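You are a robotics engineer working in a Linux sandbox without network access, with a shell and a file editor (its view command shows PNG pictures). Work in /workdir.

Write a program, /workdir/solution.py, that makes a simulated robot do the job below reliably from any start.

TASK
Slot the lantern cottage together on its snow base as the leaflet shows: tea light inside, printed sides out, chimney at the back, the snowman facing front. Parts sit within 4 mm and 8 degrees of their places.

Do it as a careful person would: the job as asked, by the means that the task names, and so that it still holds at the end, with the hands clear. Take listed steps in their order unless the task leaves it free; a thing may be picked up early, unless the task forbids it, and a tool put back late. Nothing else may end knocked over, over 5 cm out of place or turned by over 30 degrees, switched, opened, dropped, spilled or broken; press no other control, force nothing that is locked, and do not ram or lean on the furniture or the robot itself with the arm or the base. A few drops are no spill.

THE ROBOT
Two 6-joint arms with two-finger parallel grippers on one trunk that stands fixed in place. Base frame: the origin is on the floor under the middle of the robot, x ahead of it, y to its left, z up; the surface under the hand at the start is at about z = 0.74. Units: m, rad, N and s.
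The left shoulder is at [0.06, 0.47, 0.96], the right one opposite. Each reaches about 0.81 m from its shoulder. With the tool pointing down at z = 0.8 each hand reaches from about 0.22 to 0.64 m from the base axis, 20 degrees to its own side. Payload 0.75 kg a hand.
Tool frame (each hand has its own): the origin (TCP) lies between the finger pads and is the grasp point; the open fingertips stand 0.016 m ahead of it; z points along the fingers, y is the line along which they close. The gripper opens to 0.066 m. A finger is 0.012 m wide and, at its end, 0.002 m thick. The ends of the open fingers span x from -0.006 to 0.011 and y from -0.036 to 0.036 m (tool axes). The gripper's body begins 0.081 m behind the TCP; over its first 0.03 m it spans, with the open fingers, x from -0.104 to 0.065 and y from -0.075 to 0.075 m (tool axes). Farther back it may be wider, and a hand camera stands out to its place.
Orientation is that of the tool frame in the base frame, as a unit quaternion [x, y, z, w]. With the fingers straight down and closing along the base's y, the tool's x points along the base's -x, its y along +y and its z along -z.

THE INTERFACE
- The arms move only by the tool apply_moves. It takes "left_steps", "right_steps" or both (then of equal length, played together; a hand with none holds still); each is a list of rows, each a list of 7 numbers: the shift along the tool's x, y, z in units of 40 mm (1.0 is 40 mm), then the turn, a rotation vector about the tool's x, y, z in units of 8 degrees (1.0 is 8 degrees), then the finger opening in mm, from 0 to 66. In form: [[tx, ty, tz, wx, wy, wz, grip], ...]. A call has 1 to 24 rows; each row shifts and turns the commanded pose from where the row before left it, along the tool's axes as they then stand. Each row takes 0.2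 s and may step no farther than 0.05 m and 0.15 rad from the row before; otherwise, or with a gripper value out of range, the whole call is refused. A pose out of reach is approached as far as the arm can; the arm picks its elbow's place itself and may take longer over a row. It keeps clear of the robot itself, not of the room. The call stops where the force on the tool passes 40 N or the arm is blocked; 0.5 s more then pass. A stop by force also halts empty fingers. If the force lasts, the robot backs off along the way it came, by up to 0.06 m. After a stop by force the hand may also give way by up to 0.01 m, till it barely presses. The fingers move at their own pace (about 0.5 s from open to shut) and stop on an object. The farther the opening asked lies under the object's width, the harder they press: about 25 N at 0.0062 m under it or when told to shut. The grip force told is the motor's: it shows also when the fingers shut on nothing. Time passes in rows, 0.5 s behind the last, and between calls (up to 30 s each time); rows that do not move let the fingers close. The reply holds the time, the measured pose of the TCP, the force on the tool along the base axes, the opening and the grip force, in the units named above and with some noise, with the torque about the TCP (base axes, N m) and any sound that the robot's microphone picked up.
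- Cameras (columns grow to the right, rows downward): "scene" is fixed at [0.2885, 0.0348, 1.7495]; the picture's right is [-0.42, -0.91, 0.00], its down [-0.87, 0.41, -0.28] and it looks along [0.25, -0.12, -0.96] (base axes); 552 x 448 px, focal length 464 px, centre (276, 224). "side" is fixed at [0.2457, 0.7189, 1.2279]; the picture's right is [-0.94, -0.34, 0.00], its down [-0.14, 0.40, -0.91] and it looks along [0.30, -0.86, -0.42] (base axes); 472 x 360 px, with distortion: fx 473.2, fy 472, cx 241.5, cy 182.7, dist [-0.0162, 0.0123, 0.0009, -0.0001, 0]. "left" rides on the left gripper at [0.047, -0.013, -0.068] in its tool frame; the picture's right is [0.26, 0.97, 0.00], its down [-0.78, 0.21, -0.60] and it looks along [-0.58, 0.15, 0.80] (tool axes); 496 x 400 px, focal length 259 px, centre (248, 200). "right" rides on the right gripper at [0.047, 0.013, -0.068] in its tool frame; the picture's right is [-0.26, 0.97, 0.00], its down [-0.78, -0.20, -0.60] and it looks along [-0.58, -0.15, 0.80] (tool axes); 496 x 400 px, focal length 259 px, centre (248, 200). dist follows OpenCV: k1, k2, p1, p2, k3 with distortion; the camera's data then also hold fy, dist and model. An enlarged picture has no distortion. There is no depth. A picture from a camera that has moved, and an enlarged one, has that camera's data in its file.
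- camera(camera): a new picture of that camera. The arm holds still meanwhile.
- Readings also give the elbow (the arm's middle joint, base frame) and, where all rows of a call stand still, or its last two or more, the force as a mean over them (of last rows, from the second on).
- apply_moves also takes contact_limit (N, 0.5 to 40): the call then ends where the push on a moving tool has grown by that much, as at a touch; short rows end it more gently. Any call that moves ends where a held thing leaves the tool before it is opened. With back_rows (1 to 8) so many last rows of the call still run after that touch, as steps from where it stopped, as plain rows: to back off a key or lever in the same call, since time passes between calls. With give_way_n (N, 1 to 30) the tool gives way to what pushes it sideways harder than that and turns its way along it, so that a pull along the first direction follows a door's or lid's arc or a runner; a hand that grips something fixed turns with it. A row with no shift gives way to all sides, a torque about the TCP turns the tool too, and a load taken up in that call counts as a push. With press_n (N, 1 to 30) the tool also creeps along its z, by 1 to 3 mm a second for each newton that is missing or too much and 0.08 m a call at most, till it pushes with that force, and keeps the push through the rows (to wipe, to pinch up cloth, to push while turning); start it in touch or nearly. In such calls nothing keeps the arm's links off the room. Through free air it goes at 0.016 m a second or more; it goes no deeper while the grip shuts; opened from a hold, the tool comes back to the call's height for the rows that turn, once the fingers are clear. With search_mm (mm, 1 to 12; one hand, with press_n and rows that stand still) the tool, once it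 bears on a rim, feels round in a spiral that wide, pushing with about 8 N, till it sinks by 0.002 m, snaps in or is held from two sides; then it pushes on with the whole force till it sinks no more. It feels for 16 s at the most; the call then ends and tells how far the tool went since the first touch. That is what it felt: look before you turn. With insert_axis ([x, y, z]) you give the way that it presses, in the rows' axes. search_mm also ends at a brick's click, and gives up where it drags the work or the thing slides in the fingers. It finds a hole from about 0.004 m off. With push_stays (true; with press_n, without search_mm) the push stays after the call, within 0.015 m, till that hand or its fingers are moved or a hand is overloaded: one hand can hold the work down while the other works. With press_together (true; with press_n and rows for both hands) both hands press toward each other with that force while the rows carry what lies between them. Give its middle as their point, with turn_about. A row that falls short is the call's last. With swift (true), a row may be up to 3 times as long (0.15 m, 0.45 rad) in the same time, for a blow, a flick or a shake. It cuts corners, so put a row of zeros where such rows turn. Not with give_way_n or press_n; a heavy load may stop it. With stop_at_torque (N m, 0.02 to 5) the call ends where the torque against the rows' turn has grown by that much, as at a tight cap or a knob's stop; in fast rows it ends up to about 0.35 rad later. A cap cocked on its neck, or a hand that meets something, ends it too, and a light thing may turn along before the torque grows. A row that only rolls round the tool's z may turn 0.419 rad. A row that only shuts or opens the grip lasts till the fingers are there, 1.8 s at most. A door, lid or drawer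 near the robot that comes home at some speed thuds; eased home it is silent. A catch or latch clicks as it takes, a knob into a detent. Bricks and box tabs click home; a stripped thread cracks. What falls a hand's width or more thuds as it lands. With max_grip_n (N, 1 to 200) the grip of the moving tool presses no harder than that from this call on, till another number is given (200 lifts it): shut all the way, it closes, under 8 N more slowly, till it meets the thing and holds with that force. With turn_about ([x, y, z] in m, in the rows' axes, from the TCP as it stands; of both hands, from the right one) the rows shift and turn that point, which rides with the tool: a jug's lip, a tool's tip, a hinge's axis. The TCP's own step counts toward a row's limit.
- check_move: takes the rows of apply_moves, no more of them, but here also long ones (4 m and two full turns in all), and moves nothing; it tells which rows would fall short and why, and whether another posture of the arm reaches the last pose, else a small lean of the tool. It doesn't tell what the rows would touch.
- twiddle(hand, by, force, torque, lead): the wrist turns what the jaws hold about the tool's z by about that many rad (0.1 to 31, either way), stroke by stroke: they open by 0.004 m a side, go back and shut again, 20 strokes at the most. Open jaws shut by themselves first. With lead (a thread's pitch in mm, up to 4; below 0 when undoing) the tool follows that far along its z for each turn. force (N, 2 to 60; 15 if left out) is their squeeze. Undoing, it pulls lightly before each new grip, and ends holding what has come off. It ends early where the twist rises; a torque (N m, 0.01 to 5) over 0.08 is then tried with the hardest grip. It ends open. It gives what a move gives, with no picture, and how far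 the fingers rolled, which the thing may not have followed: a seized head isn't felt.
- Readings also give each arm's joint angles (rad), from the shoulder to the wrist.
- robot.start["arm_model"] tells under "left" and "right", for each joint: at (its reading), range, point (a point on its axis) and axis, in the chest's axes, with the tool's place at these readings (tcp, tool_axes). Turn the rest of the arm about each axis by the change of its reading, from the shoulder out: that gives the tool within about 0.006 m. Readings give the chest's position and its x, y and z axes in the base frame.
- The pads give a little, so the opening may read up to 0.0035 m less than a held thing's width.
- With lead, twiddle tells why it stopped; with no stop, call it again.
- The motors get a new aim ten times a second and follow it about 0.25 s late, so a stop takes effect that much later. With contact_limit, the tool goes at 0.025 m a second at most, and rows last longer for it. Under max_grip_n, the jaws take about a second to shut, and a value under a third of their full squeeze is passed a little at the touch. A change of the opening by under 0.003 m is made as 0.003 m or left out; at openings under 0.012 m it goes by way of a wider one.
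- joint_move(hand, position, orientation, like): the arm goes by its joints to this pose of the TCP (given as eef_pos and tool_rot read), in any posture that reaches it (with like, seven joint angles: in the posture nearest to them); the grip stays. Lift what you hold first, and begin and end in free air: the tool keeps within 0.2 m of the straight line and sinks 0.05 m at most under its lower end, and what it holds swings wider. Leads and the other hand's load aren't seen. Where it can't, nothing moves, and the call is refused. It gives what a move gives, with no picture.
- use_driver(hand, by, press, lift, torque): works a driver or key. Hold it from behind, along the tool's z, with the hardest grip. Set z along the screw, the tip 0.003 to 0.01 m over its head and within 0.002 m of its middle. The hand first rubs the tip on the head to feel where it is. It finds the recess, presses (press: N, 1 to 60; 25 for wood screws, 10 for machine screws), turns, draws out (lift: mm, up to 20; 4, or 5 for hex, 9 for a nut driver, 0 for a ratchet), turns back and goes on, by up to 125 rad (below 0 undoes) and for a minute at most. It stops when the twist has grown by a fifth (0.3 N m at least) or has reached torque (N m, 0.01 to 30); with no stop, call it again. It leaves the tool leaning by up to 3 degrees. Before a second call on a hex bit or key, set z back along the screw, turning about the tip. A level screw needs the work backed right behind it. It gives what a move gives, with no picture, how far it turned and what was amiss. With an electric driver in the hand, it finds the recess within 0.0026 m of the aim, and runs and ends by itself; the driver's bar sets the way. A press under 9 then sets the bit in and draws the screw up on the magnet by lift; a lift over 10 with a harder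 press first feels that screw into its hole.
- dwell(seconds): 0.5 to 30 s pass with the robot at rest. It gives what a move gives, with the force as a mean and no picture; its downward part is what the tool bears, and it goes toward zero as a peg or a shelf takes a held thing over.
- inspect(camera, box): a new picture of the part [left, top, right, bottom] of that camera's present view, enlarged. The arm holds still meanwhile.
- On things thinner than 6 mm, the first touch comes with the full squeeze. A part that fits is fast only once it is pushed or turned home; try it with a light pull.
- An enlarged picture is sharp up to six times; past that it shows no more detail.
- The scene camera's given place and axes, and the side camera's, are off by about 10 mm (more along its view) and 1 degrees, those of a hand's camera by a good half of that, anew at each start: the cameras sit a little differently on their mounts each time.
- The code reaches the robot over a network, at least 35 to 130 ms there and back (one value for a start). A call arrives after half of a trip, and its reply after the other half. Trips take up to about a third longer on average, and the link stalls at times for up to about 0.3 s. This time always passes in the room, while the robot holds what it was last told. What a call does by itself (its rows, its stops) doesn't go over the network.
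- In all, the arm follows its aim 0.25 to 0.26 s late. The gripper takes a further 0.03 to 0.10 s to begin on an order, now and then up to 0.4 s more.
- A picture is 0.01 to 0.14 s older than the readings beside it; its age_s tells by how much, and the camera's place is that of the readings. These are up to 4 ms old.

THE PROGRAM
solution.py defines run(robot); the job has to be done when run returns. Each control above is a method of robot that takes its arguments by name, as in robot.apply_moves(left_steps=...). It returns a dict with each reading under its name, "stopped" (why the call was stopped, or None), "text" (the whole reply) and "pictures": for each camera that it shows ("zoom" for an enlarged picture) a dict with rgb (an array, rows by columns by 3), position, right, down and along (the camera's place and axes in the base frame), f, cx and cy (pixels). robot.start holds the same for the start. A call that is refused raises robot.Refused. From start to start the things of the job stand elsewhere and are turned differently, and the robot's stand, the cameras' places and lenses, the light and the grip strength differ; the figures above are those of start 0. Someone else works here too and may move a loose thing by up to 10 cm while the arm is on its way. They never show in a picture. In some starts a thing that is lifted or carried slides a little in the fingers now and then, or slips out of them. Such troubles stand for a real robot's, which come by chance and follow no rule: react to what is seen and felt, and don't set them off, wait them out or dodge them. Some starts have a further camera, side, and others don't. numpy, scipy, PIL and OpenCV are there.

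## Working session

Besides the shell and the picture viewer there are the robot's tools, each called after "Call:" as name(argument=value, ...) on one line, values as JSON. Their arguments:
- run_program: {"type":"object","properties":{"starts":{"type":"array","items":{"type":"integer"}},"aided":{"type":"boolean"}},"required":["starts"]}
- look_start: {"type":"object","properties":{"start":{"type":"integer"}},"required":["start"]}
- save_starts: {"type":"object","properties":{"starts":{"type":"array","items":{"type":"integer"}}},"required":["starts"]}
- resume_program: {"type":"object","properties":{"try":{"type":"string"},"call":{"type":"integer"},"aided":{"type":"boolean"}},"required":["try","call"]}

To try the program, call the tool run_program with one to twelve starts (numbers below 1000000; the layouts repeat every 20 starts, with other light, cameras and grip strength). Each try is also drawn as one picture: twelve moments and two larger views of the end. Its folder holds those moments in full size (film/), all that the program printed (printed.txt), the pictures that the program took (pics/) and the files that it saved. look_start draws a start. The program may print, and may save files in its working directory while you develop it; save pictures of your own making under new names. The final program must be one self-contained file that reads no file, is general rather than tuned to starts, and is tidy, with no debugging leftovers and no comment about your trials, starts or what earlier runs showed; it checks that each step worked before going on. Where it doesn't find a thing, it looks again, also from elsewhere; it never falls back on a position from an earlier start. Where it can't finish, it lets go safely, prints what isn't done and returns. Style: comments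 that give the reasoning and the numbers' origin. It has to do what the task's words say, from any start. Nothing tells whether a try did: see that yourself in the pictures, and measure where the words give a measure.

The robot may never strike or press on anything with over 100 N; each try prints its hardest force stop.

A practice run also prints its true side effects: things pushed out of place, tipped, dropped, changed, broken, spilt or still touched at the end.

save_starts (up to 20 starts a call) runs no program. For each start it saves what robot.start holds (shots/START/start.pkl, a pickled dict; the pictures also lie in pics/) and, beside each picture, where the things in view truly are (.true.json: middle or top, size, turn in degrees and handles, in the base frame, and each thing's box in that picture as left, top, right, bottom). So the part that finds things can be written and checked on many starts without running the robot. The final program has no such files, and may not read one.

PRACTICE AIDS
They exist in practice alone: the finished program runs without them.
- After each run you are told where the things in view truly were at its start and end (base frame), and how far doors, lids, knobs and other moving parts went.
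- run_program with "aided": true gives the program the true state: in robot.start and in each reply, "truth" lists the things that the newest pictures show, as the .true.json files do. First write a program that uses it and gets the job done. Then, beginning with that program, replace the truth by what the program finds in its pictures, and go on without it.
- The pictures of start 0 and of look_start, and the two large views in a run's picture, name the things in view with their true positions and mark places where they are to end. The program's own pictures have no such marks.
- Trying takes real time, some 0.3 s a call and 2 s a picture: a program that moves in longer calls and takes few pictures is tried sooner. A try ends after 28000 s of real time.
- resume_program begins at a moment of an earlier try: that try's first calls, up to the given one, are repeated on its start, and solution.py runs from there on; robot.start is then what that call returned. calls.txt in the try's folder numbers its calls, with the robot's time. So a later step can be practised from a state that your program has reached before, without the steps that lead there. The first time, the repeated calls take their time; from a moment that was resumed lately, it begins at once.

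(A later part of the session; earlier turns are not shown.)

```bash
cd /workdir; cat dev/p7_scene.py
```

```text
# ---------------------------------------------------------------------------------------------
# What is known of the scene, and how pictures keep it up to date.
# ---------------------------------------------------------------------------------------------

BOARD_Z = 750.0  # the table at 740 mm and the board's 10 mm; the fits refine it
FLAT = [1, 1, 0.05, 0.05, 0.05, 1]  # the freedom of a thing that lies on a level surface
SLOTTED = [0.5, 0.5, 0.3, 0.3, 1.5, 0.5]  # and the play of a plate in a slot: mm and degrees
LOOSE_FIT = [1, 1, 1, 1.5, 1.5, 1.5]  # what a part that was let go may have moved by
SLANT = 4.4  # a 3 mm plate in its 3.6 mm slot stands upright, or has tipped this far to either side


def pointing_down(x, y, z, yaw):
    return shift(x, y, z) @ turn(Z_AXIS, yaw) @ turn(Y_AXIS, 180)


def find_board(shots):
    """The board's rough pose in the base frame: the blue field with the white base in it."""
    # Each camera votes for the 5 mm cells of the table that it sees as blue.
    pitch, corner = 5, np.array([-100.0, -900.0])
    grid = np.stack(np.meshgrid(np.arange(240), np.arange(360), indexing="ij"), -1) * pitch + corner
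    ground = np.concatenate([grid, np.full((*grid.shape[:2], 1), BOARD_Z)], -1)
    votes = np.zeros(grid.shape[:2], np.float32)
    for data in shots:
        picture = Picture(data, Node(camera_pose(data)))
        points = apply(inverse(picture.camera.pose), ground)
        uv = picture.pixel(np.where(points[..., 2:] > 1, points, [1e3, 1e3, 1]))
        colours = sample(picture.smoothed(1.0), uv)
        told = picture.inside(uv) & (colours.max(-1) > 60)  # the black robot tells nothing
        wood = np.percentile(features(picture.smoothed(1.0))[..., 1], 90)  # the blue lies 0.65 under it
        votes += np.where(features(colours)[..., 1] < wood - 0.5, 1, -1) * told
    # The board's pattern is then laid over the votes at each place and turn.
    span = np.stack(np.meshgrid(*[np.arange(-90, 91) * pitch] * 2, indexing="ij"), -1)
    best = []
    for yaw in range(-30, 31, 3):
        own = span @ turn(Z_AXIS, yaw)[:2, :2]
        beyond = np.maximum(BOARD_LOW - own, own - BOARD_HIGH).max(-1)
        blue = (beyond < 0) & (np.abs(own) > (75, 122)).any(-1)
        scores = cv2.filter2D(votes, -1, np.where(blue, 1, -0.6 * (beyond < 30)).astype(np.float32),
                              borderType=cv2.BORDER_CONSTANT)
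        best.append((scores.max(), yaw, *grid.reshape(-1, 2)[scores.argmax()]))
    score, yaw, x, y = max(best)
    return shift(x, y, BOARD_Z) @ turn(Z_AXIS, yaw) if score > 1500 else None  # 6000 cells are blue


def unlikeness(error):
    """The size of a difference of features, capped; being darker counts little, as shadows do that."""
    weighted = error * np.where(error[..., :1] < 0, [0.35, 1, 1], [0.7, 1, 1])
    return np.minimum(np.linalg.norm(weighted, axis=-1), 0.5)


def on_board(points, margin=0):
    return ((points[..., :2] > BOARD_LOW - margin) & (points[..., :2] < BOARD_HIGH + margin)).all(-1)


def floor_under(points, margin=0):
    """The height of the snow base, the board or the table at these places."""
    on_base = (np.abs(points[..., :2]) < (75 + margin, 122 + margin)).all(-1)
    return np.where(on_base, BASE_TOP, np.where(on_board(points, margin), 0, TABLE_Z))


class Part(Node):
    """A part of the kit.

    goals: its poses on its support, any of which will do. gates: the heights over the goal at
    which it meets a slot or a rim on the way down. grips: the hand's poses in its own frame.
    width: its size between the fingers.
    """

    def __init__(self, name, shape, support, goals, gates, grips, width):
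        super().__init__(shape=shape, name=name)
        self.support, self.goals, self.gates, self.grips = support, goals, gates, grips
        self.width = width
        self.opening, self.release = width + 22, width + 12  # to come at it, and to leave it in a tight place
        self.corners = shape.edges().reshape(-1, 3)
        self.middle = (self.corners.min(0) + self.corners.max(0)) / 2
        self.radius = np.ptp(self.corners, axis=0).mean() / 2
        self.lead = np.array([0, 0, self.corners[:, 2].min()])  # the point that meets a gate first
        self.vain = []  # the grips with which a hand has failed to take it
        self.searches = 0
        self.rack = None  # its pose in its rack, if it has one
        self.loose = False  # it is no plate, and may lie about anywhere
        self.rests = []  # the ways in which it may lie on a level surface
        self.spread = np.diag(np.square(SLOTTED))  # the covariance of its pose as last seen
        self.zoom = 2.5  # for the last look before it goes in
        self.drop = 0.0  # how far above its place it is let go
        self.slant = 0.0  # how far it is to lean toward its printed side for the time being
        self.gripped = None  # its pose in the hand as it was taken, or as last felt
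        self.knocked = False  # it has met a rim since it was last seen, which may have turned it in the fingers
        self.awkward = False  # it lies where the arm that is to put it in can't take it
        self.known = self.placed = False

    def grounded(self, pose):
        """This pose, raised or lowered until the part's lowest corner is at height zero."""
        return shift(z=-apply(pose, self.corners)[:, 2].min()) @ pose

    def may_rest(self, pose, yaws):
        self.rests += [turn(Z_AXIS, yaw) @ self.grounded(pose) for yaw in yaws]

    def freedom(self, mm, degrees):
        """The covariance of a loose part's pose: it lies level unless it may lean on an edge."""
        points = apply(self.pose, self.corners)
        level = np.ptp(floor_under(points)) == 0 and on_board(points).all() == on_board(points, 10).any()
        sigmas = np.multiply(FLAT if level else 1.3, [mm, mm, mm, degrees, degrees, degrees])
        carry = adjoint(frame(self.pose[:3, :3].T, self.middle))
        return carry @ np.diag(sigmas ** 2) @ carry.T

    def stances(self):
        """The poses that it may have taken by now without leaving its place."""
        if self.name == "roof":  # it slides along its ridge, and either end can stay hanging on a gable
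            hung = [self.nearest_seat() @ shift(-4 * end, 0, 4 * abs(end)) @ turn(Y_AXIS, 8 * end)
                    for end in (1, 0, -1) if self.is_near()]
            return [self.pose @ shift(x) for x in (0, 5, -5)] + hung
        if self.loose or isinstance(self.support, Part) and self.pose[2, 3] > RACK_TOP:  # a fir's foot holds its top
            return [self.pose]
        upright = self.pose @ turn(Y_AXIS, np.arcsin(self.pose[2, 0]) / DEG)
        return [upright @ turn(Y_AXIS, lean) for lean in (0, SLANT, -SLANT)]

    def footing(self):
        """Where its support belongs, also if that isn't there yet."""
        support = self.support
        return support.footing() @ support.goals[0] if isinstance(support, Part) else support.world()

    def error(self):
        """The shift of its middle and its turn to the nearest of its places in the leaflet."""
        places = [self.footing() @ goal @ turn(Y_AXIS, -self.slant) for goal in self.goals]
        gaps = [gap_between(self.world() @ shift(*self.middle), place @ shift(*self.middle)) for place in places]
        return min(gaps, key=lambda gap: np.linalg.norm(gap[3:]))

    def is_near(self):
        """Whether it is at its place, if perhaps not down in it."""
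        return np.linalg.norm(self.error()[:3]) < 15

    def nearest_seat(self):
        """Its place on its support as that stands now, turned most like itself."""
        return min((self.support.world() @ goal for goal in self.goals),
                   key=lambda seat: np.linalg.norm(gap_between(self.world(), seat)[3:]))

    def sits(self):
        """Whether it is well within the task's 4 mm and 8 degrees of its place.

        Under the roof's weight a gable goes on tipping from about 2 degrees on, and a wall mustn't be in its way.
        """
        error = self.error()
        limit = 2.2 if "gable" in self.name else 3 if "wall" in self.name else 6
        return np.linalg.norm(error[:3]) < 3.3 and np.linalg.norm(error[3:] * [1, 1, self.name != "tea light"]) < limit


def make_parts(base):
    """The parts by name, with the plates in their racks."""
    parts = {}

    def add(name, *more):
        parts[name] = Part(name, *more)
        return parts[name]

    def around(pose, step):
        return [pose @ turn(Z_AXIS, yaw) for yaw in range(0, 360, step)]

    def plate(name, support, goals, gates, depth):
        shape = plate_shape(name)
        # The fingertips reach so deep from its top. Leaning a little keeps the hand off the house.
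        # A gable is taken off its middle, or the camera would stand over its edge and miss its lower corner.
        top = shift(z=shape.edges()[..., 2].max() - depth)
        grips = [top @ turn(X_AXIS, lean) @ pointing_down(0, 0, FINGERTIP, yaw) @ shift(12 * ("gable" in name))
                 for lean in (0, 15, -15) for yaw in (90, -90)]
        part = add(name, shape, support, goals, gates, grips, 3)
        part.pose = part.rack = shift(*RACKS[name][:2], RACK_TOP if name in SLOTS else 3)
        part.known = True

    def slotted(name, depth):
        x, y, yaw = SLOTS[name]
        plate(name, base, [shift(x, y, BASE_TOP) @ turn(Z_AXIS, yaw)], [TAB], depth)

    # They are listed in the leaflet's order.
    light = add("tea light", tea_light_shape(), base, around(shift(RING_X, 0, BASE_TOP), 15), [4],
                around(pointing_down(0, 0, 7 + FINGERTIP, 0), 30), 36)
    light.may_rest(np.eye(4), [0])
    for name, depth in (("door gable", 33), ("back gable", 33), ("right wall", 22), ("left wall", 22)):
        slotted(name, depth)
    # A block under the ridge, 13.7 mm deep, goes between the gables with 2 mm to spare at each end.
    roof = add("roof", roof_shape(), base, [shift(RING_X, 0, BASE_TOP + 54)], [13.7],
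               around(pointing_down(1, 0, 48 + FINGERTIP, 0), 180), 3)
    roof.lead = np.array([0, 0, 28.2])
    roof.may_rest(np.eye(4), range(0, 360, 20))
    roof.zoom = light.zoom = 1  # enlarged, one fills the view and the other's faint edges get lost
    # The chimney may lie in any way, so the hand may lean from its axis by up to nearly a half turn.
    grips = [side @ shift(z=height) @ turn(Y_AXIS, lean) @ pointing_down(0, 0, FINGERTIP - depth, roll)
             for lean, height, depth in ((0, 10, 6), (55, 12.5, 4.5), (70, 12.5, 5), (90, 12.5, 6), (145, 10, 4.5))
             for side in around(np.eye(4), 90) for roll in (0, 180)[:1 + (lean > 0)]]
    chimney = add("chimney", chimney_shape(), roof, around(shift(SOCKET_X, 0, SOCKET_TOP), 90), [PEG], grips, 16)
    # The roof lies loose on the gables. Dragged by 2 mm, it tips them over, so nothing is pushed home on it.
    roof.drop, chimney.drop = 3.0, 4.5
    chimney.rack = shift(*CHIMNEY_RACK, RACK_TOP)
    for lean in (0, 180, 90, 72, 108):  # on an end, on its side, or propped on the board's edge
        chimney.may_rest(turn(Y_AXIS, lean), range(0, 360 if lean % 180 else 90, 22))
    light.loose = roof.loose = chimney.loose = True
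    slotted("tall fir foot", 20)
    slotted("short fir foot", 17)
    for size in ("tall", "short"):
        outline = OUTLINES[size + " fir foot"]
        plate(size + " fir top", parts[size + " fir foot"], [turn(Z_AXIS, a) for a in (90, -90)],
              [outline[-3][1], outline[-1][1]], 30)
    slotted("snowman", 23)
    slotted("fence", 16)
    return parts


class Scene:
    """The models of everything in view, at the poses that the pictures have shown."""

    def __init__(self, rig):
        self.rig, self.robot, self.reckoner = rig, rig.robot, rig.reckoner
        self.board, self.base = Node(shape=board_shape()), Node(shape=base_shape())
        self.ring = Node(parent=self.base, shape=ring_shape(), sharp=False)  # its shading misleads
        # Under the roof the gaps between the plates are too fine and dark to tell anything: this fills them.
        self.core = Node(parent=self.base, shape=block(63, 84.4, BASE_TOP, 72, RED, RING_X), sharp=False)
        self.parts = make_parts(self.base)

    def things(self):
        return [self.board, self.base, self.ring] + [part for part in self.parts.values() if part.known]

    def bodies(self, viewer):
        """All that may show in a picture of this arm's camera."""
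        hands = [node for arm in self.rig.arms for node in arm.tips + arm.screens + [arm.wrist] * (arm is not viewer)]
        return self.things() + hands + [self.core] * int(self.parts["roof"].placed)

    def snap(self, arm, point=None, zoom=1):
        """A picture of a hand's camera, enlarged around a point of the board's frame if one is given."""
        if zoom == 1:
            return Picture(self.robot.camera(camera=arm.side)["pictures"][arm.side], arm.camera)
        view = Picture(self.robot.start["pictures"][arm.side], arm.camera)
        half = view.size / (2 * zoom)
        middle = np.clip(view.project(point), half, view.size - half)
        box = [int(round(v)) for v in (*(middle - half), *(middle + half))]
        return Picture(self.robot.inspect(camera=arm.side, box=box)["pictures"]["zoom"], arm.camera)

    def calibrate(self, arm):
        """Finds how the camera sits relative to the fingers, from their edges at three openings."""
        spread, mount = np.diag(np.square([5, 5, 6, 0.7, 0.7, 0.7])), arm.camera.pose
        guesses = sorted(itertools.product((0, -9, 9), repeat=3), key=np.linalg.norm)
        for tip in arm.tips:
            tip.sharp = True
        for opening, zoom, reaches in ((66, 1, (24, 14, 8, 4, 3)), (36, 2.2, (14, 7, 4)), (12, 2.6, (12, 6, 4))):
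            arm.set_grip(opening)
            picture = self.snap(arm, arm.hand.pose[:3, 3], zoom).without_colours()
            results = []
            for guess in guesses:
                arm.camera.pose = mount @ shift(*guess)
                fit = Fit(picture, arm.tips + arm.roots, {arm.camera: spread}, reaches, {arm.camera: mount})
                results.append((fit.support()[0], arm.camera.pose, fit.spread(arm.camera)))
                if results[-1][0] > 0.85:
                    break
            share, mount, spread = max(results, key=lambda result: result[0])
            arm.camera.pose, guesses = mount, guesses[:1]
        for tip in arm.tips:
            tip.sharp = False
        arm.grip = 66
        return share > 0.6

    def register(self, arm, picture, unsure, tries=2):
        """Fits the hand and the base to a picture. False if too few edges are where they should be."""
        expectation = self.reckoner.expect(arm)
        free = {arm.hand: expectation[2], self.base: np.multiply(FLAT, [0.4, 0.4, 1, 1, 1, 0.15])}
        prior, mount = {node: node.pose.copy() for node in free}, arm.camera.pose.copy()
        # On the base, the tea light hardly stands out, and the house's plates tip over at a touch.
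        unsure = [*unsure, *(part for part in list(self.parts.values())[:5] if floor_under(part.world()[:3, 3]) > 0)]
        bodies = [body.blunt() if body in unsure else body for body in self.bodies(arm)]
        fixed = [body for body in self.things() if not body.rides_on(arm.hand)]
        sigmas = np.sqrt(np.diag(expectation[2]))
        doubt = 2.5 * picture.f * (sigmas[:2].max() / arm.camera.world()[2, 3] + sigmas[3:].max() * DEG)  # px
        near = int(6 + picture.f / 130)
        best, poses, least = None, prior, 0.5
        for search in (doubt, 2 * doubt + 2 * near)[:tries]:
            if search > 1.3 * near:
                roll = 2 * sigmas[5] + 1
                picture.aim_camera(bodies, int(min(search, 110)), np.linspace(-roll, roll, 2 * int(roll / 2) + 1)
                                   if roll > 2 else (0,))
                arm.hand.pose, arm.camera.pose = arm.camera.world() @ inverse(mount), mount.copy()
            rounds = (2 * near,) * int(search > 4 * near) + (near, near // 2 + 1, 3)
            fit = Fit(picture, bodies, free, rounds, prior)
            share, hits = fit.support(fixed)
            if share > least and hits > (4 if share > 0.85 else 10):  # a held part may hide nearly all
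                best, poses, least = fit, {node: node.pose for node in free}, share + 0.05
            for node in free:
                node.pose = prior[node].copy()
            if least > 0.72:
                break
        for node in free:
            node.pose = poses[node]
        if best:
            change = to_six(inverse(prior[arm.hand]) @ arm.hand.pose)
            self.reckoner.learn(arm, expectation, change, best.spread(arm.hand))
        return best is not None

    def look(self, arm, unsure=(), point=None, zoom=1):
        """Takes a picture and fits the hand to it. An enlarged one may follow, which refines that if it can."""
        for _ in range(3):
            picture = self.snap(arm)
            if self.register(arm, picture, unsure):
                if zoom > 1:
                    picture = self.snap(arm, point, zoom)
                    self.register(arm, picture, unsure, 1)
                return picture
            self.reckoner.doubt_board(6, 1)
        raise Trouble("the board isn't seen where it should be")

    def scenery(self, arm, part):
        """All but this part, as things that only hide it or stand behind it."""
        return [body.blunt() for body in self.bodies(arm) if body is not part]

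    def measure(self, picture, arm, part, guesses, spread):
        """Fits a part from each guess of its pose and keeps the best. Returns how many marks it found, of how many."""
        bodies, near, results = self.scenery(arm, part) + [part], int(6 + picture.f / 130), []
        # How deep a held plate sits hardly shows, so all its guesses are drawn toward the first.
        prior = {part: guesses[0]} if part.parent else None
        for guess in guesses:
            part.pose = guess
            fit = Fit(picture, bodies, {part: spread}, (near, near // 2 + 1, 3), prior)
            share, found = fit.support()
            expected = sum(len(match[-1]) for match in fit.matches)
            results.append((share * np.sqrt(found) * (1 if results else 1.1), found, expected, part.pose))
        _, found, expected, part.pose = max(results, key=lambda result: result[0])
        return found, expected

    def sight(self, picture, arm, part, spread=LOOSE_FIT):
        """Measures how a part stands by now. It is "seen", or else "unclear" or "gone" and keeps its pose."""
        before = part.pose
        found, expected = self.measure(picture, arm, part, part.stances(), spread)
        if found > max(6, 0.45 * expected):  # shadows and blur may spoil up to half of the marks
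            return "seen"
        part.pose = before
        return "gone" if found < 0.25 * expected - 3 else "unclear"

    def check(self, arm, part, neighbours=(), covered=False):
        """Looks whether a part sits in its place, and its neighbours still do.

        If it isn't seen, it is to be sought, unless the hand's load may have covered it.
        """
        picture = self.look(arm, [part])
        for other in neighbours:
            self.sight(picture, arm, other)
            other.placed = other.sits()
        part.known = self.sight(picture, arm, part) in ("seen", "unclear")[:1 + covered]
        part.placed = part.known and part.sits()
        return part.placed

    def strangers(self, picture, arm, radius):
        """Places around the board where the picture shows something that no model explains.

        Returns them, the likeliest first, with the picture's colour cast.
        """
        error, owners = picture.misfit(self.bodies(arm))
        pixels = np.stack(np.meshgrid(*[np.arange(n, dtype=float) for n in picture.size]), -1)
        ground = picture.at_height(pixels, 0.5 * radius)
        near = ((ground[..., :2] > BOARD_LOW - 58) & (ground[..., :2] < BOARD_HIGH + [0, 90])).all(-1)
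        near &= cv2.dilate((owners >= len(self.things())).astype(np.uint8), np.ones((25, 25), np.uint8)) == 0
        odd, cast = np.zeros(near.shape, np.uint8), np.zeros(3)
        for index in (-1, 1, 0):  # the table, the base and the board, each against its own usual look
            own = near & (owners == index)
            if own.sum() > 500:
                cast = np.median(error[own], axis=0)
                odd[own] = unlikeness(error[own] - cast) > 0.22
        size = radius * picture.f / picture.camera.world()[2, 3]
        odd = cv2.morphologyEx(odd, cv2.MORPH_OPEN, np.ones((5, 5), np.uint8))  # thinner streaks are edges
        heat, places = cv2.GaussianBlur(odd.astype(np.float32), (0, 0), 0.6 * size), []
        while heat.max() > 0.22 and len(places) < 4:
            v, u = np.unravel_index(heat.argmax(), heat.shape)
            places.append(ground[v, u])
            cv2.circle(heat, (int(u), int(v)), int(2.5 * size), 0, -1)
        return places, cast

    def identify(self, picture, arm, part, place, cast):
        """Tries each way in which the part may rest near a place. True if the best explains the picture."""
        size = part.radius * picture.f / picture.camera.world()[2, 3]
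        picture, others = picture.around(place, 3.5 * size + 10), self.scenery(arm, part)
        image, without = features(picture.smoothed(0.8)) - cast, unlikeness(picture.misfit(others, cast)[0])
        reach, centre, before = int(1.2 * size), picture.project(place), part.pose

        def laid(rest, uv):
            """The part's pose if it rests so and its middle shows at this pixel."""
            middle = apply(rest, part.middle)
            floor = float(floor_under(picture.at_height(uv, middle[2])))
            return shift(*(picture.at_height(uv, middle[2] + floor) - middle)[:2], floor) @ rest

        # First its patches of colour are pushed over the picture, to where they explain it best.
        guesses = []
        for rest in part.rests:
            part.pose = laid(rest, centre)
            ids, _, _, colours = picture.draw([part])
            gains = np.zeros((2 * reach + 1,) * 2, np.float32)
            for face in np.setdiff1d(ids, 0):
                better = np.pad(without - unlikeness(image - features(colours[face])), reach)
                gains += cv2.matchTemplate(better.astype(np.float32), (ids == face).astype(np.float32), cv2.TM_CCORR)
            _, gain, _, move = cv2.minMaxLoc(gains)
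            guesses.append((gain, laid(rest, centre + move - reach)))
        guesses = [(pose, None) for _, pose in sorted(guesses, key=lambda guess: -guess[0])[:7]]
        if part.rack is not None and np.linalg.norm(place - apply(part.rack, part.middle)) < part.radius + 20:
            part.pose = part.rack
            guesses += [(stance, SLOTTED) for stance in part.stances()]
        # Then the edges decide among the best of these.
        results = [(0, 0, before, part.spread)]
        for pose, racked in guesses:
            part.pose = pose
            fit = Fit(picture, others + [part], {part: racked or part.freedom(4, 8)},
                      (int(0.2 * size) + 4, int(0.1 * size) + 3, 4, 3))
            error, owners = picture.misfit(others + [part], cast)
            gain = (without - unlikeness(error))[owners == len(others)].sum() / (np.pi * size ** 2)
            share, hits = fit.support()
            if share > 0.55 and hits > 12:  # it would look much the same standing where its rack is, but can't
                results.append((gain * share * (1.3 if racked else 1), share, part.pose, fit.spread(part)))
        score, _, pose, spread = max(results, key=lambda result: result[0])
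        part.known = score > 0.025
        part.pose, part.spread = (pose, spread) if part.known else results[0][2:]
        return part.known

    def search(self, picture, arm, part):
        """Seeks a part in its place if it was last there, and else wherever something odd shows."""
        if part.is_near():
            if isinstance(part.support, Part):  # it goes where that goes
                self.sight(picture, arm, part.support)
                part.support.placed = part.support.sits()
            for pose in (part.pose, part.nearest_seat()):
                part.pose = pose
                if self.sight(picture, arm, part) == "seen":
                    part.known, part.placed = True, part.sits()
                    return True
        places, cast = self.strangers(picture, arm, part.radius)
        last = apply(part.pose, part.middle)  # white things don't stand out on the snow
        places += [last] * int(picture.inside(picture.project(last)))
        if not any(self.identify(picture, arm, part, place, cast) for place in places):
            return False
        # A picture hardly tells how far off a thing is: if it seems sunk into what it lies on, it is nearer.
        points = apply(part.pose, part.shape.points())
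        ray = picture.camera.world()[:3, 3] - points.mean(0)
        part.pose = shift(*ray / ray[2] * max((floor_under(points, -2) - points[:, 2]).max(), 0)) @ part.pose
        return True

    def obstacles(self, ignore):
        """A search tree of the surfaces that stand up from the board."""
        points = np.concatenate([apply(body.world(), body.shape.points()) for body in self.things()
                                 if body not in ignore])
        return cKDTree(points[points[:, 2] > 1])

    def hull(self, arm, opening, held=()):
        """Points on the gripper and on what it holds, in its own frame."""
        points = [arm.wrist.shape.points()] + [apply(part.pose, part.shape.points()) for part in held]
        for sign, tip, root in zip((1, -1), arm.tips, arm.roots):
            points += [node.shape.points() + (0, sign * opening / 2, 0) for node in (tip, root)]
        return np.concatenate(points)


def room(tree, pose, points, enough=25):
    """How far the points of a body in this pose keep from the obstacles, up to enough."""
    return min(tree.query(apply(pose, points), distance_upper_bound=enough)[0].min(), enough)


def headroom(pose, points):
    """How far the points of a body in this pose keep above the board and the table."""
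    points = apply(pose, points)
    return (points[:, 2] - np.where(on_board(points, 2), 0, TABLE_Z)).min()
```

```bash
cd /workdir; cat dev/p8_skills.py
```

```text
# ---------------------------------------------------------------------------------------------
# Handling the parts.
# ---------------------------------------------------------------------------------------------

MARGIN = 17.0  # kept from everything on the way: the readings' errors and the arm's lag
APPROACH = 45.0  # behind a grip, for the look before it
HOVER = 3.0  # over a slot's mouth for the last look
# After two stalls on a rim the aim is moved about, in steps that the slots' 1 mm chamfers bridge.
OFFSETS = ((0, 0), (0, 0), (0, 1.3), (0, -1.3), (1, 0), (-1, 0), (0, 2.6), (0, -2.6))
FRONT, SIDE = (0, 30, -30, 60, -60, 90, -90), (100, 90, 75, 55, 30)  # a camera's turns toward its arm's side


class Hands:
    """What either hand can do. A step that doesn't work raises Trouble."""

    def __init__(self, scene):
        self.scene, self.rig = scene, scene.rig

    def held(self, arm):
        return [part for part in self.scene.parts.values() if part.parent is arm.hand]

    def route(self, arm, joints, goal, hull, tree, margin):
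        """A way that rises as far as the things on it demand, swings over and comes down to the goal, or None."""
        reckoner = self.rig.reckoner
        here = reckoner.hand_at(arm, joints)
        leeway = max(arm.trespass(here) + 2, 0)  # a hand that was pushed into a margin has to get out again

        def clear(posture):
            pose = reckoner.hand_at(arm, posture)
            return (headroom(pose, hull) > margin + 5 and room(tree, pose, hull, margin + 1) > margin
                    and arm.trespass(pose) < leeway)

        rises = range(0, 260, 15)
        starts = {up: reckoner.joints_for(arm, shift(z=up) @ here, joints) for up in rises}
        ends = {up: arm.posture(shift(z=up) @ goal) for up in rises}
        starts, ends = ({up: posture for up, posture in own.items() if posture is not None and clear(posture)}
                        for own in (starts, ends))
        shares = np.linspace(0, 1, 33)[1:-1][np.argsort(np.arange(1, 32) % 4 > 0, kind="stable")]  # coarse ones first
        for up, down in sorted(itertools.product(starts, ends), key=lambda pair: sum(pair) + 0.2 * max(pair)):
            if all(clear(starts[up] + (ends[down] - starts[up]) * share) for share in shares):
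                path = arm.line(shift(z=up) @ here, start=joints) if up else [joints]
                path += arm.swing(path[-1], ends[down])[1:]
                return path + (arm.line(goal, start=path[-1])[1:] if down else [])
        return None

    def travel(self, arm, goal):
        """Brings a hand to a pose, with the gripper and its load clear of everything."""
        held = self.held(arm)
        tree, hull = self.scene.obstacles(held), self.scene.hull(arm, max(arm.opening, arm.grip), held)
        for margin in (MARGIN, 0.6 * MARGIN):
            path = self.route(arm, arm.joints, goal, hull, tree, margin)
            if path:
                return arm.follow(path)
        raise Trouble(f"there is no clear way for the {arm.side} arm")

    def park(self, arm):
        """Out to its own side, where it hides nothing and the other arm has room."""
        spot = inverse(self.rig.reckoner.board) @ pointing_down(300, arm.link.shoulder[1] * 0.95, BOARD_Z + 230, 0)
        if np.linalg.norm(gap_between(arm.hand.pose, spot)[:3]) > 40:
            self.travel(arm, spot)

    def make_way(self, arm, goal):
        """Parks the other arm if this one is to work near it."""
        other = self.rig.arms[1 - arm.index]
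        if (other.hand.pose[1, 3] - goal[1, 3]) * np.sign(other.link.shoulder[1]) < 270:
            self.park(other)

    def vantage(self, arm, point, height, tilt, yaws):
        """A pose from which the camera sees a point clear of the fingers, 15 degrees off the tool's axis."""
        for above, yaw in itertools.product((height, height - 30, height - 60), yaws):
            pose = shift(*point) @ turn(Z_AXIS, yaw) @ turn(Y_AXIS, -tilt) @ pointing_down(0, 0, above, 0)
            pose = pose @ shift(0.28 * (above + 68) - 47)  # the camera sits at 47 and -68 mm in the tool's frame
            if arm.posture(pose) is not None:
                return pose
        return None

    def view(self, point, height, arms, tilt=0, yaws=FRONT):
        """Brings the nearer camera over a point of the board. Returns its arm, or None if out of reach."""
        world = apply(self.rig.reckoner.board, point)
        for arm in arms or sorted(self.rig.arms, key=lambda arm: np.linalg.norm(arm.link.shoulder - world)):
            pose = self.vantage(arm, point, height, tilt, np.multiply(yaws, -np.sign(arm.link.shoulder[1])))
            if pose is not None:
                self.make_way(arm, pose)
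                arm.grip = 0 if self.held(arm) else 66
                self.travel(arm, pose)
                return arm
        return None

    def find(self, part):
        """Looks for a part, first where it was last known to be, also from the side, and then ever farther off."""
        small = part.radius < 15
        last = np.minimum(apply(part.pose, part.middle), (np.inf, np.inf, 45))  # it may have been lost in mid-air
        grid = [np.array([x, y, 0.0]) for x in (-150, -20, 90) for y in np.linspace(-300, 300, 5 if small else 3)]
        grid.sort(key=lambda spot: np.linalg.norm(spot - last))
        near = [(last, 240, 0, FRONT), (last, 200, 24, SIDE), (last, 200, 24, FRONT)]
        first = part.searches % 3  # if it has to be sought again, then from another side
        views = near[first:] + near[:first] + [(spot, 250, *way) for way in ((0, FRONT), (15, SIDE)) for spot in grid]
        part.known, part.searches, aimed = False, part.searches + 1, False
        while views:
            spot, height, tilt, yaws = views.pop(0)
            arm = self.view(spot, height, None, tilt, yaws)
            if arm is None:
                continue
            picture = self.scene.look(arm, (), spot, 2.3 if small else 1)
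            if self.scene.search(picture, arm, part):
                if aimed or picture.inside(picture.project(apply(part.pose, part.corners)), -5).all():
                    return
                views.insert(0, (apply(part.pose, part.middle), 240, 0, FRONT))  # the border cuts it off: aim at it
                part.known, aimed = False, True
        raise Hopeless(f"the {part.name} is nowhere to be seen")

    def choose(self, arm, part, targets, lift):
        """The grip and the target that the arm reaches with the most room around the gripper, or None."""
        tree, wrist = self.scene.obstacles([part]), arm.wrist.shape.points()
        hulls = self.scene.hull(arm, part.opening), self.scene.hull(arm, part.release)

        def rating(pose, hull, rise, least):
            """Room in mm, less a toll for a twisted or leaning wrist. None if the hand can't be there."""
            fingers = min(room(tree, pose, hull, 12), 12 if headroom(pose, hull) > 0 else -1)
            body = min(room(tree, pose, wrist), headroom(pose, wrist))
            if fingers < least or body < 7:
                return None
            postures = [arm.posture(way) for way in (pose, shift(z=rise) @ pose, pose @ shift(z=-APPROACH * least))]
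            if any(joints is None for joints in postures):
                return None
            roll, forearm = postures[0][5], postures[0][3]
            strain = 0.01 * (abs(roll) + abs(roll - arm.joints[5])) + 0.04 * abs(forearm) + 25 * (1 + pose[2, 2])
            return fingers + min(body, 15) + 0.2 * body - strain

        if part.parent is not None:  # it is in a hand already
            grip = inverse(part.pose)
            ratings = [rating(target @ grip, hulls[1], lift, 0) for target in targets]
            options = [(value, k) for k, value in enumerate(ratings) if value is not None and part.parent is arm.hand]
            return (grip, targets[max(options)[1]]) if options else None
        options = []
        for grip in part.grips:
            first = rating(part.world() @ grip, hulls[0], 60, 1) if (part.world() @ grip)[2, 2] < -0.75 else None
            if first is not None:
                for target in targets:
                    last = rating(target @ grip, hulls[1], lift, 0) if (target @ grip)[2, 2] < 0.1 else None
                    if last is not None:
                        failures = sum(grip is vain for vain in part.vain)
                        options.append((first + last - 30 * failures, len(options), grip, target))
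        for _, _, grip, target in sorted(options, reverse=True)[:8]:
            load = np.r_[self.scene.hull(arm, part.width), apply(inverse(grip), part.shape.points())]
            if self.route(arm, arm.posture(part.world() @ grip), shift(z=lift) @ target @ grip, load, tree, MARGIN):
                return grip, target
        return None

    def grasp(self, arm, part, grip):
        """Comes over a part, looks how it stands by now, and shuts the fingers on it."""
        self.make_way(arm, part.world())
        arm.grip = part.opening
        part.vain.append(grip)
        self.travel(arm, part.world() @ grip @ shift(z=-APPROACH))
        spread = part.spread + (part.freedom(1.5, 2) if part.loose else 0)
        if self.scene.sight(self.scene.look(arm, [part]), arm, part, spread) != "seen":
            raise Lost(f"the {part.name} isn't where it was")
        part.vain.pop()
        goal = part.world() @ grip
        arm.follow(arm.line(goal, 10))
        miss = gap_between(arm.hand.pose, goal)
        if np.abs(miss[:2]).max() > 1.8 or abs(miss[2]) > 2.5:
            arm.settle(np.zeros(3), goal[:3, 3], 1.4, 3)
        # At the pads' first touch a plate can catch in its slot's side. It then twists the hand by a degree
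        # or more, where a free one stays under half of that. Let go again, it may drop back into line.
        before = arm.hand.pose
        for again in range(4):
            if again:
                arm.set_grip(part.opening)
            arm.set_grip(0)
            if part.loose or abs(gap_between(before, arm.hand.pose)[5]) < 0.7:
                break
        part.attach(arm.hand)
        # The pads square it up and centre it; it keeps what they leave free.
        part.pose = part.gripped = to_pose(to_six(part.pose @ grip) * [1, 0, 1, 0, 1, 0]) @ inverse(grip)
        part.placed = False

    def draw_out(self, arm, part, start):
        """Lifts a part that has just been gripped, and sees how it sits in the fingers. False if it seems to stick.

        A plate that is wedged in its slot takes the board along. That load drags the hand off its
        way or shows as a force (in free air these stay under 7 mm and 7 N), or the picture tells.
        """
        goal = shift(z=30) @ start
        path = arm.line(goal, 8)
        try:
            arm.strive(path)
            if not part.loose and (np.linalg.norm(gap_between(goal, arm.hand.pose)[:3]) > 9 or arm.load > 14):
                return False
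            arm.learn_sag(path)
            self.check_hold(arm, part, fresh=True)
        except Trouble as trouble:
            if part.loose or isinstance(trouble, Lost):
                raise
            return False
        return True

    def take(self, arm, part, grip):
        """Has a hand hold a part clear of its rack or of the board. If it sticks, it is lowered and given up."""
        if part.parent is not None:
            return self.check_hold(arm, part, fresh=True)
        if len(part.vain) > 9:
            raise Hopeless(f"the {part.name} can't be picked up")
        self.grasp(arm, part, grip)
        start, stood = arm.hand.pose, part.world()
        for _ in range(2):
            if self.draw_out(arm, part, start):
                return
            with suppress(Stopped):
                arm.strive(arm.line(shift(z=RACK_DEPTH + HOVER) @ start, 4))
            if self.lower(arm, np.zeros(3), start[2, 3], TAB / 2):
                part.attach(None)
                part.pose = stood
                part.vain.append(grip)
                self.rig.reckoner.doubt_board(8, 2)
                raise Trouble(f"the {part.name} sticks in its slot")
            part.knocked = True  # it has come down on the rim, so it was out after all
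        self.back_off(arm)
        self.check_hold(arm, part, fresh=True)

    def free(self, arm):
        """Takes a hand up and off whatever it is at.

        Fingers that have only just shut open again; a held part is given up only if the hand stays
        jammed with it. A stop by force halts the fingers too, so it can take several goes.
        """
        opening = arm.grip or min(arm.opening + 14, 66)
        for go in range(7):
            for part in self.held(arm) if go > 1 else ():
                part.attach(None)
                part.known = False
            try:
                if not self.held(arm) and arm.opening < opening - 3:
                    arm.set_grip(opening, max_grip_n=1)  # this takes the squeeze off even if they are halted
                if not self.held(arm):
                    arm.set_grip(opening, max_grip_n=200)
                arm.relax()
                if arm.hand.pose[2, 3] < 140:  # any higher, it is over the finished cottage
                    self.back_off(arm)
                return
            except Trouble as trouble:
                print(trouble)
                if not isinstance(trouble, Stopped):
                    return

    def withdraw(self):
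        """Frees the hands after a trouble, the lower first: while it is jammed, no move of the other gets through."""
        for arm in sorted(self.rig.arms, key=lambda arm: arm.hand.pose[2, 3]):
            self.free(arm)
        if self.rig.stops > 15:
            raise Hopeless("the arms keep running into things")

    def recover(self, part, lost):
        """After a trouble with a part: frees the hands, and sees whether it is still held."""
        self.withdraw()
        for arm in self.rig.arms:
            if part.parent is arm.hand:
                try:
                    self.check_hold(arm, part, fresh=True)
                    lost = False
                except Lost:
                    arm.set_grip(66)
                    part.attach(None)
                    lost = True
        part.known = part.known and not lost

    def check_hold(self, arm, part, point=None, fresh=False):
        """Measures the held part, with a close look at a point if one is given.

        It may slide and turn between the pads; across them it stays as first seen.
        """
        carry, pads = adjoint(inverse(part.pose)), shift(z=FINGERTIP / 2)
        sigmas = [1.5, 0.3, 2, 0.4, 1.5, 0.5] if fresh else [1.5, 0.15, 2, 0.2, 2 + 2 * part.knocked, 0.2]
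        slips = [np.eye(4), shift(*arm.hand.pose[2, :3] * -6)]
        slips += [pads @ turn(Y_AXIS, angle) @ inverse(pads) for angle in (5, -5) if part.knocked]
        picture = self.scene.look(arm, [part], point, 1 if point is None else part.zoom)
        found, expected = self.scene.measure(picture, arm, part, [slip @ part.pose for slip in slips],
                                             carry @ np.diag(np.square(sigmas)) @ carry.T)
        part.knocked = False
        if not part.loose:  # it can slide down, but a rise is the fit's error beyond the 1.5 mm of the grip's own
            rise = apply(inverse(part.gripped) @ part.pose, part.lead)[2] - part.lead[2]
            part.pose = part.pose @ shift(z=min(1.5 - rise, 0))
        # The opening tells of a wide part; a plate is no thicker than the pads give.
        if not (abs(arm.opening - part.width + 1.5) < 3.5 if part.width > 6 else found > min(0.35 * expected, 14)):
            raise Lost(f"the {part.name} isn't in the hand")

    def let_go(self, arm, part):
        """Opens the fingers, first easing the push on a part that bears on something, and backs off."""
        if not part.drop:
            arm.relax()
        arm.set_grip(part.release)
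        part.attach(None)
        self.back_off(arm)

    def back_off(self, arm):
        arm.follow(arm.line(shift(z=50) @ arm.hand.pose, 14))

    def lower(self, arm, point, floor, reach):
        """Sinks the hand until a point of it is at the floor or stalls. True if within reach of the floor."""
        def left():
            return apply(arm.hand.pose, point)[2] - floor

        owed = 0.0  # commanded but not gone, which presses with about 1.5 N a mm
        while left() > 1 and owed < (3 if left() < reach else 6):
            before = left()
            step = min(before + 1.5, 9 if owed < 3 else 3)
            with suppress(Stopped):  # that is a stall like any other
                arm.sink(point, step)
            owed = max(owed + step - (before - left()), 0)
        return left() < reach

    def ease_in(self, arm, point, gate, floor):
        """Sinks a point of the hand through a gate with hardly a push. False if it stalls on the rim."""
        def depth():
            return gate - apply(arm.hand.pose, point)[2]

        arm.dip(point, 3.2 - depth())
        for short_of in (-0.8, -0.8, 2.6):  # the shoulder may stick at first; on the rim it gets one push only
            if depth() < short_of:
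                arm.dip(point, 2.2)
        if 1.7 < depth() < gate - floor - 1.5:  # a chamfer lets it go 1.3 mm in vain
            arm.sink(point, gate - floor - depth())
        return depth() > 2.6

    def feel_depth(self, arm, part, beside):
        """Touches down beside a slot, to feel how deep the held plate sits in the fingers."""
        point = apply(part.pose, part.lead)
        arm.settle(point, beside + (HOVER + 3) * Z_AXIS, 1.5, 2)
        self.lower(arm, point, beside[2] - TAB, 0)
        felt = shift(z=beside[2] - apply(arm.hand.pose, point)[2]) @ part.world()
        part.pose = part.gripped = inverse(arm.hand.pose) @ felt

    def seat(self, arm, part, place, gates):
        """Lowers the held part through the gates until it sits at the place, and lets go."""
        def above(height):
            return shift(z=height) @ place.world() @ inverse(part.pose)

        def check_support():
            if isinstance(place.parent, Part) and not self.scene.check(arm, place.parent, covered=True):
                raise Trouble(f"the {place.parent.name} has left its place")

        def lift(height):
            rise = height + HOVER + 4 - apply(part.world(), part.lead)[2]
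            if part.drop:
                arm.dip(apply(part.pose, part.lead), -rise - 2)
            else:
                arm.strive(arm.line(shift(z=rise) @ arm.hand.pose, 4))

        self.make_way(arm, place.world())
        wall = "wall" in part.name
        entry = max(gates[0], GABLE[1][1] * wall)  # a wall must first pass the gables
        self.travel(arm, above(entry + 13))
        self.check_hold(arm, part)
        check_support()
        path = arm.line(above(entry + HOVER + 3), 6)
        if entry > gates[0]:
            path += arm.line(above(gates[0] + HOVER + 3), 8, path[-1])[1:]
        arm.follow(path)
        for gate, stop in zip(gates, [gate + HOVER + 3 for gate in gates[1:]] + [part.drop]):
            for attempt, offset in enumerate(OFFSETS):
                for _ in range(3):  # the hand turns with the part if that has turned in the fingers
                    mouth = apply(place.world(), part.lead + gate * Z_AXIS)
                    # The look takes in the part's near corner, too.
                    self.check_hold(arm, part, mouth + (arm.camera.world()[:3, 3] - mouth) * [0.3, 0.3, 0])
                    if abs(to_six(inverse(place.world()) @ part.world())[3]) < 2.5:
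                        break
                    arm.follow(arm.line(above(gate + HOVER + 3), 4))
                point, way = apply(part.pose, part.lead), gate - stop
                arm.settle(point, apply(place.world(), part.lead + (*offset, gate + HOVER)), 0.6 if part.drop else 0.8)
                # A plate that stalls on the rim may read as 4 mm deep, so it has to get 6 mm in.
                if (self.ease_in(arm, point, mouth[2], mouth[2] - way) if part.drop
                        else self.lower(arm, point, mouth[2] - way, max(min(way - 6, way / 2), 2.5))):
                    break
                part.knocked = True
                lift(mouth[2])
                if attempt % 3 == 0 and gate <= RACK_DEPTH and not part.loose:  # a wall keeps between the gables
                    self.feel_depth(arm, part, apply(place.world(), part.lead + (5 if wall else -5, 0, gate)))
                    lift(mouth[2])
                check_support()
            else:
                raise Trouble(f"the {part.name} doesn't go in")
        self.stand(arm, part, place.world())

    def stand(self, arm, part, target):
        """Lets go of a part that sits at the target; a plate that isn't as it should lean is tipped so first."""
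        target = target @ turn(Y_AXIS, -part.slant)
        if not part.loose and abs(to_six(inverse(target) @ part.world())[4]) > 1.2:
            lifted = shift(z=part.world()[2, 3] - target[2, 3] + 0.5)
            arm.strive(arm.line(lifted @ target @ inverse(part.pose), 3))
        self.let_go(arm, part)
        part.pose, part.spread = target, np.diag(np.square(SLOTTED))

    def set_down(self, arm, part, target):
        """Puts the held part down on a free place of the board."""
        self.make_way(arm, target)
        self.travel(arm, shift(z=20) @ target @ inverse(part.pose))
        self.check_hold(arm, part)
        arm.follow(arm.line(shift(z=5) @ target @ inverse(part.pose), 6))
        self.lower(arm, np.zeros(3), arm.hand.pose[2, 3] - headroom(part.world(), part.corners), 3)
        self.let_go(arm, part)
        part.known = False  # it is to be seen afresh how it came to rest

    def rack_grip(self, arm, move):
        """Where this hand holds the board while it slides: at one of the racks, clear of the parts."""
        options, hull = [], self.scene.hull(arm, 30)
        everything = self.scene.obstacles([self.scene.board])
        for name, (x, y, width) in RACKS.items():
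            if y * arm.link.shoulder[1] < 0:
                continue
            part = self.scene.parts[name]
            others = everything if part.placed else self.scene.obstacles([self.scene.board, part])
            for yaw, lean in itertools.product((90, -90), (0, 12, 24)):
                tips = shift(x, y + np.sign(y) * width / 4 * (lean > 0), 4) @ turn(X_AXIS, -lean * np.sign(y))
                grip = tips @ pointing_down(0, 0, FINGERTIP, yaw)
                postures = [arm.posture(place @ grip @ shift(z=-back))
                            for place in (np.eye(4), move) for back in (0, 90)]
                if all(joints is not None for joints in postures):
                    space = min(room(others, grip, hull), room(everything, grip, arm.wrist.shape.points()), 18)
                    # Racks far apart steer best, and near the board's middle line they twist it least.
                    liking = abs(y) / 40 - abs(x + 20) / 50 - lean / 8 - abs(postures[0][5]) / 100
                    if space > 4:
                        options.append((space + liking, len(options), grip))
        if not options:
            raise Trouble(f"the {arm.side} hand reaches no rack to slide the board by")
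        return max(options)[2]

    def slide(self, goal):
        """Slides the board to a pose in the base frame, with a rack in each hand."""
        reckoner, arms = self.rig.reckoner, self.rig.arms
        if any(self.held(arm) for arm in arms):
            raise Trouble("a hand isn't free to slide the board")
        grips = {arm: self.rack_grip(arm, inverse(reckoner.board) @ goal) for arm in arms}
        for arm in sorted(arms, key=lambda arm: abs(arm.hand.pose[1, 3])):  # the one over the middle first
            arm.grip = 32
            self.travel(arm, grips[arm] @ shift(z=-75))
            self.scene.look(arm)
        self.rig.together({arm: arm.line(grips[arm] @ shift(z=-12), 14) for arm in arms})
        self.rig.together({arm: arm.line(grips[arm], 4) for arm in arms})
        self.rig.set_grips(0)
        holds = {arm: arm.hand.pose.copy() for arm in arms}

        def moved():
            """How the board has moved, as the fingertips tell."""
            (a, b), (c, d) = ([apply(pose, [0, 0, FINGERTIP - 5]) for pose in poses]
                              for poses in (holds.values(), [arm.hand.pose for arm in arms]))
            rot = turn(Z_AXIS, wrap(heading(d - c) - heading(b - a)))
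            return shift(*((c + d) / 2 - apply(rot, (a + b) / 2))[:2]) @ rot

        # The soft joints trail their aims under the board's drag, so each leg leads by what the last lacked.
        whole = gap_between(np.eye(4), inverse(reckoner.board) @ goal) * [1, 1, 0, 0, 0, 1]
        legs = int(np.linalg.norm(whole[:2]) / 80) + 1
        leads = {arm: arm.sag.copy() for arm in arms}
        paths = {arm: [arm.joints] for arm in arms}
        try:
            for leg in range(legs + 2):
                shares = np.linspace(min(leg / legs, 1), min((leg + 1) / legs, 1), 8 if leg < legs else 4)[1:]
                rows = {}
                for arm in arms:
                    path = paths[arm] = paths[arm][-1:]
                    for share in shares:
                        path.append(reckoner.joints_for(arm, to_pose(whole * share) @ holds[arm], path[-1]))
                        if path[-1] is None:
                            raise Trouble(f"the {arm.side} arm can't follow the board")
                    lag = arm.lag()
                    rows[arm] = arm.rows_to([arm.link.forward(joints + lag + (leads[arm] - lag) * min(k / 3, 1))[0]
                                             for k, joints in enumerate(path) if k])
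                self.rig.play(rows)
                for arm in arms:
                    leads[arm] = arm.sag + np.clip(leads[arm] - arm.sag + 0.6 * (paths[arm][-1] - arm.joints), -6, 6)
                if leg >= legs - 1 and np.abs(to_six(moved()) - whole).max() < 6:
                    break
        finally:
            self.rig.play({arm: arm.rows_to([arm.link.forward(arm.joints + arm.sag)[0]] * 2) for arm in arms})
            reckoner.board = reckoner.board @ moved()
            reckoner.doubt_board(4, 0.7)
            self.rig.set_grips(32)
            self.rig.together({arm: arm.line(arm.hand.pose @ shift(z=-85), 16) for arm in arms})
        for arm in arms:
            self.scene.look(arm)
```

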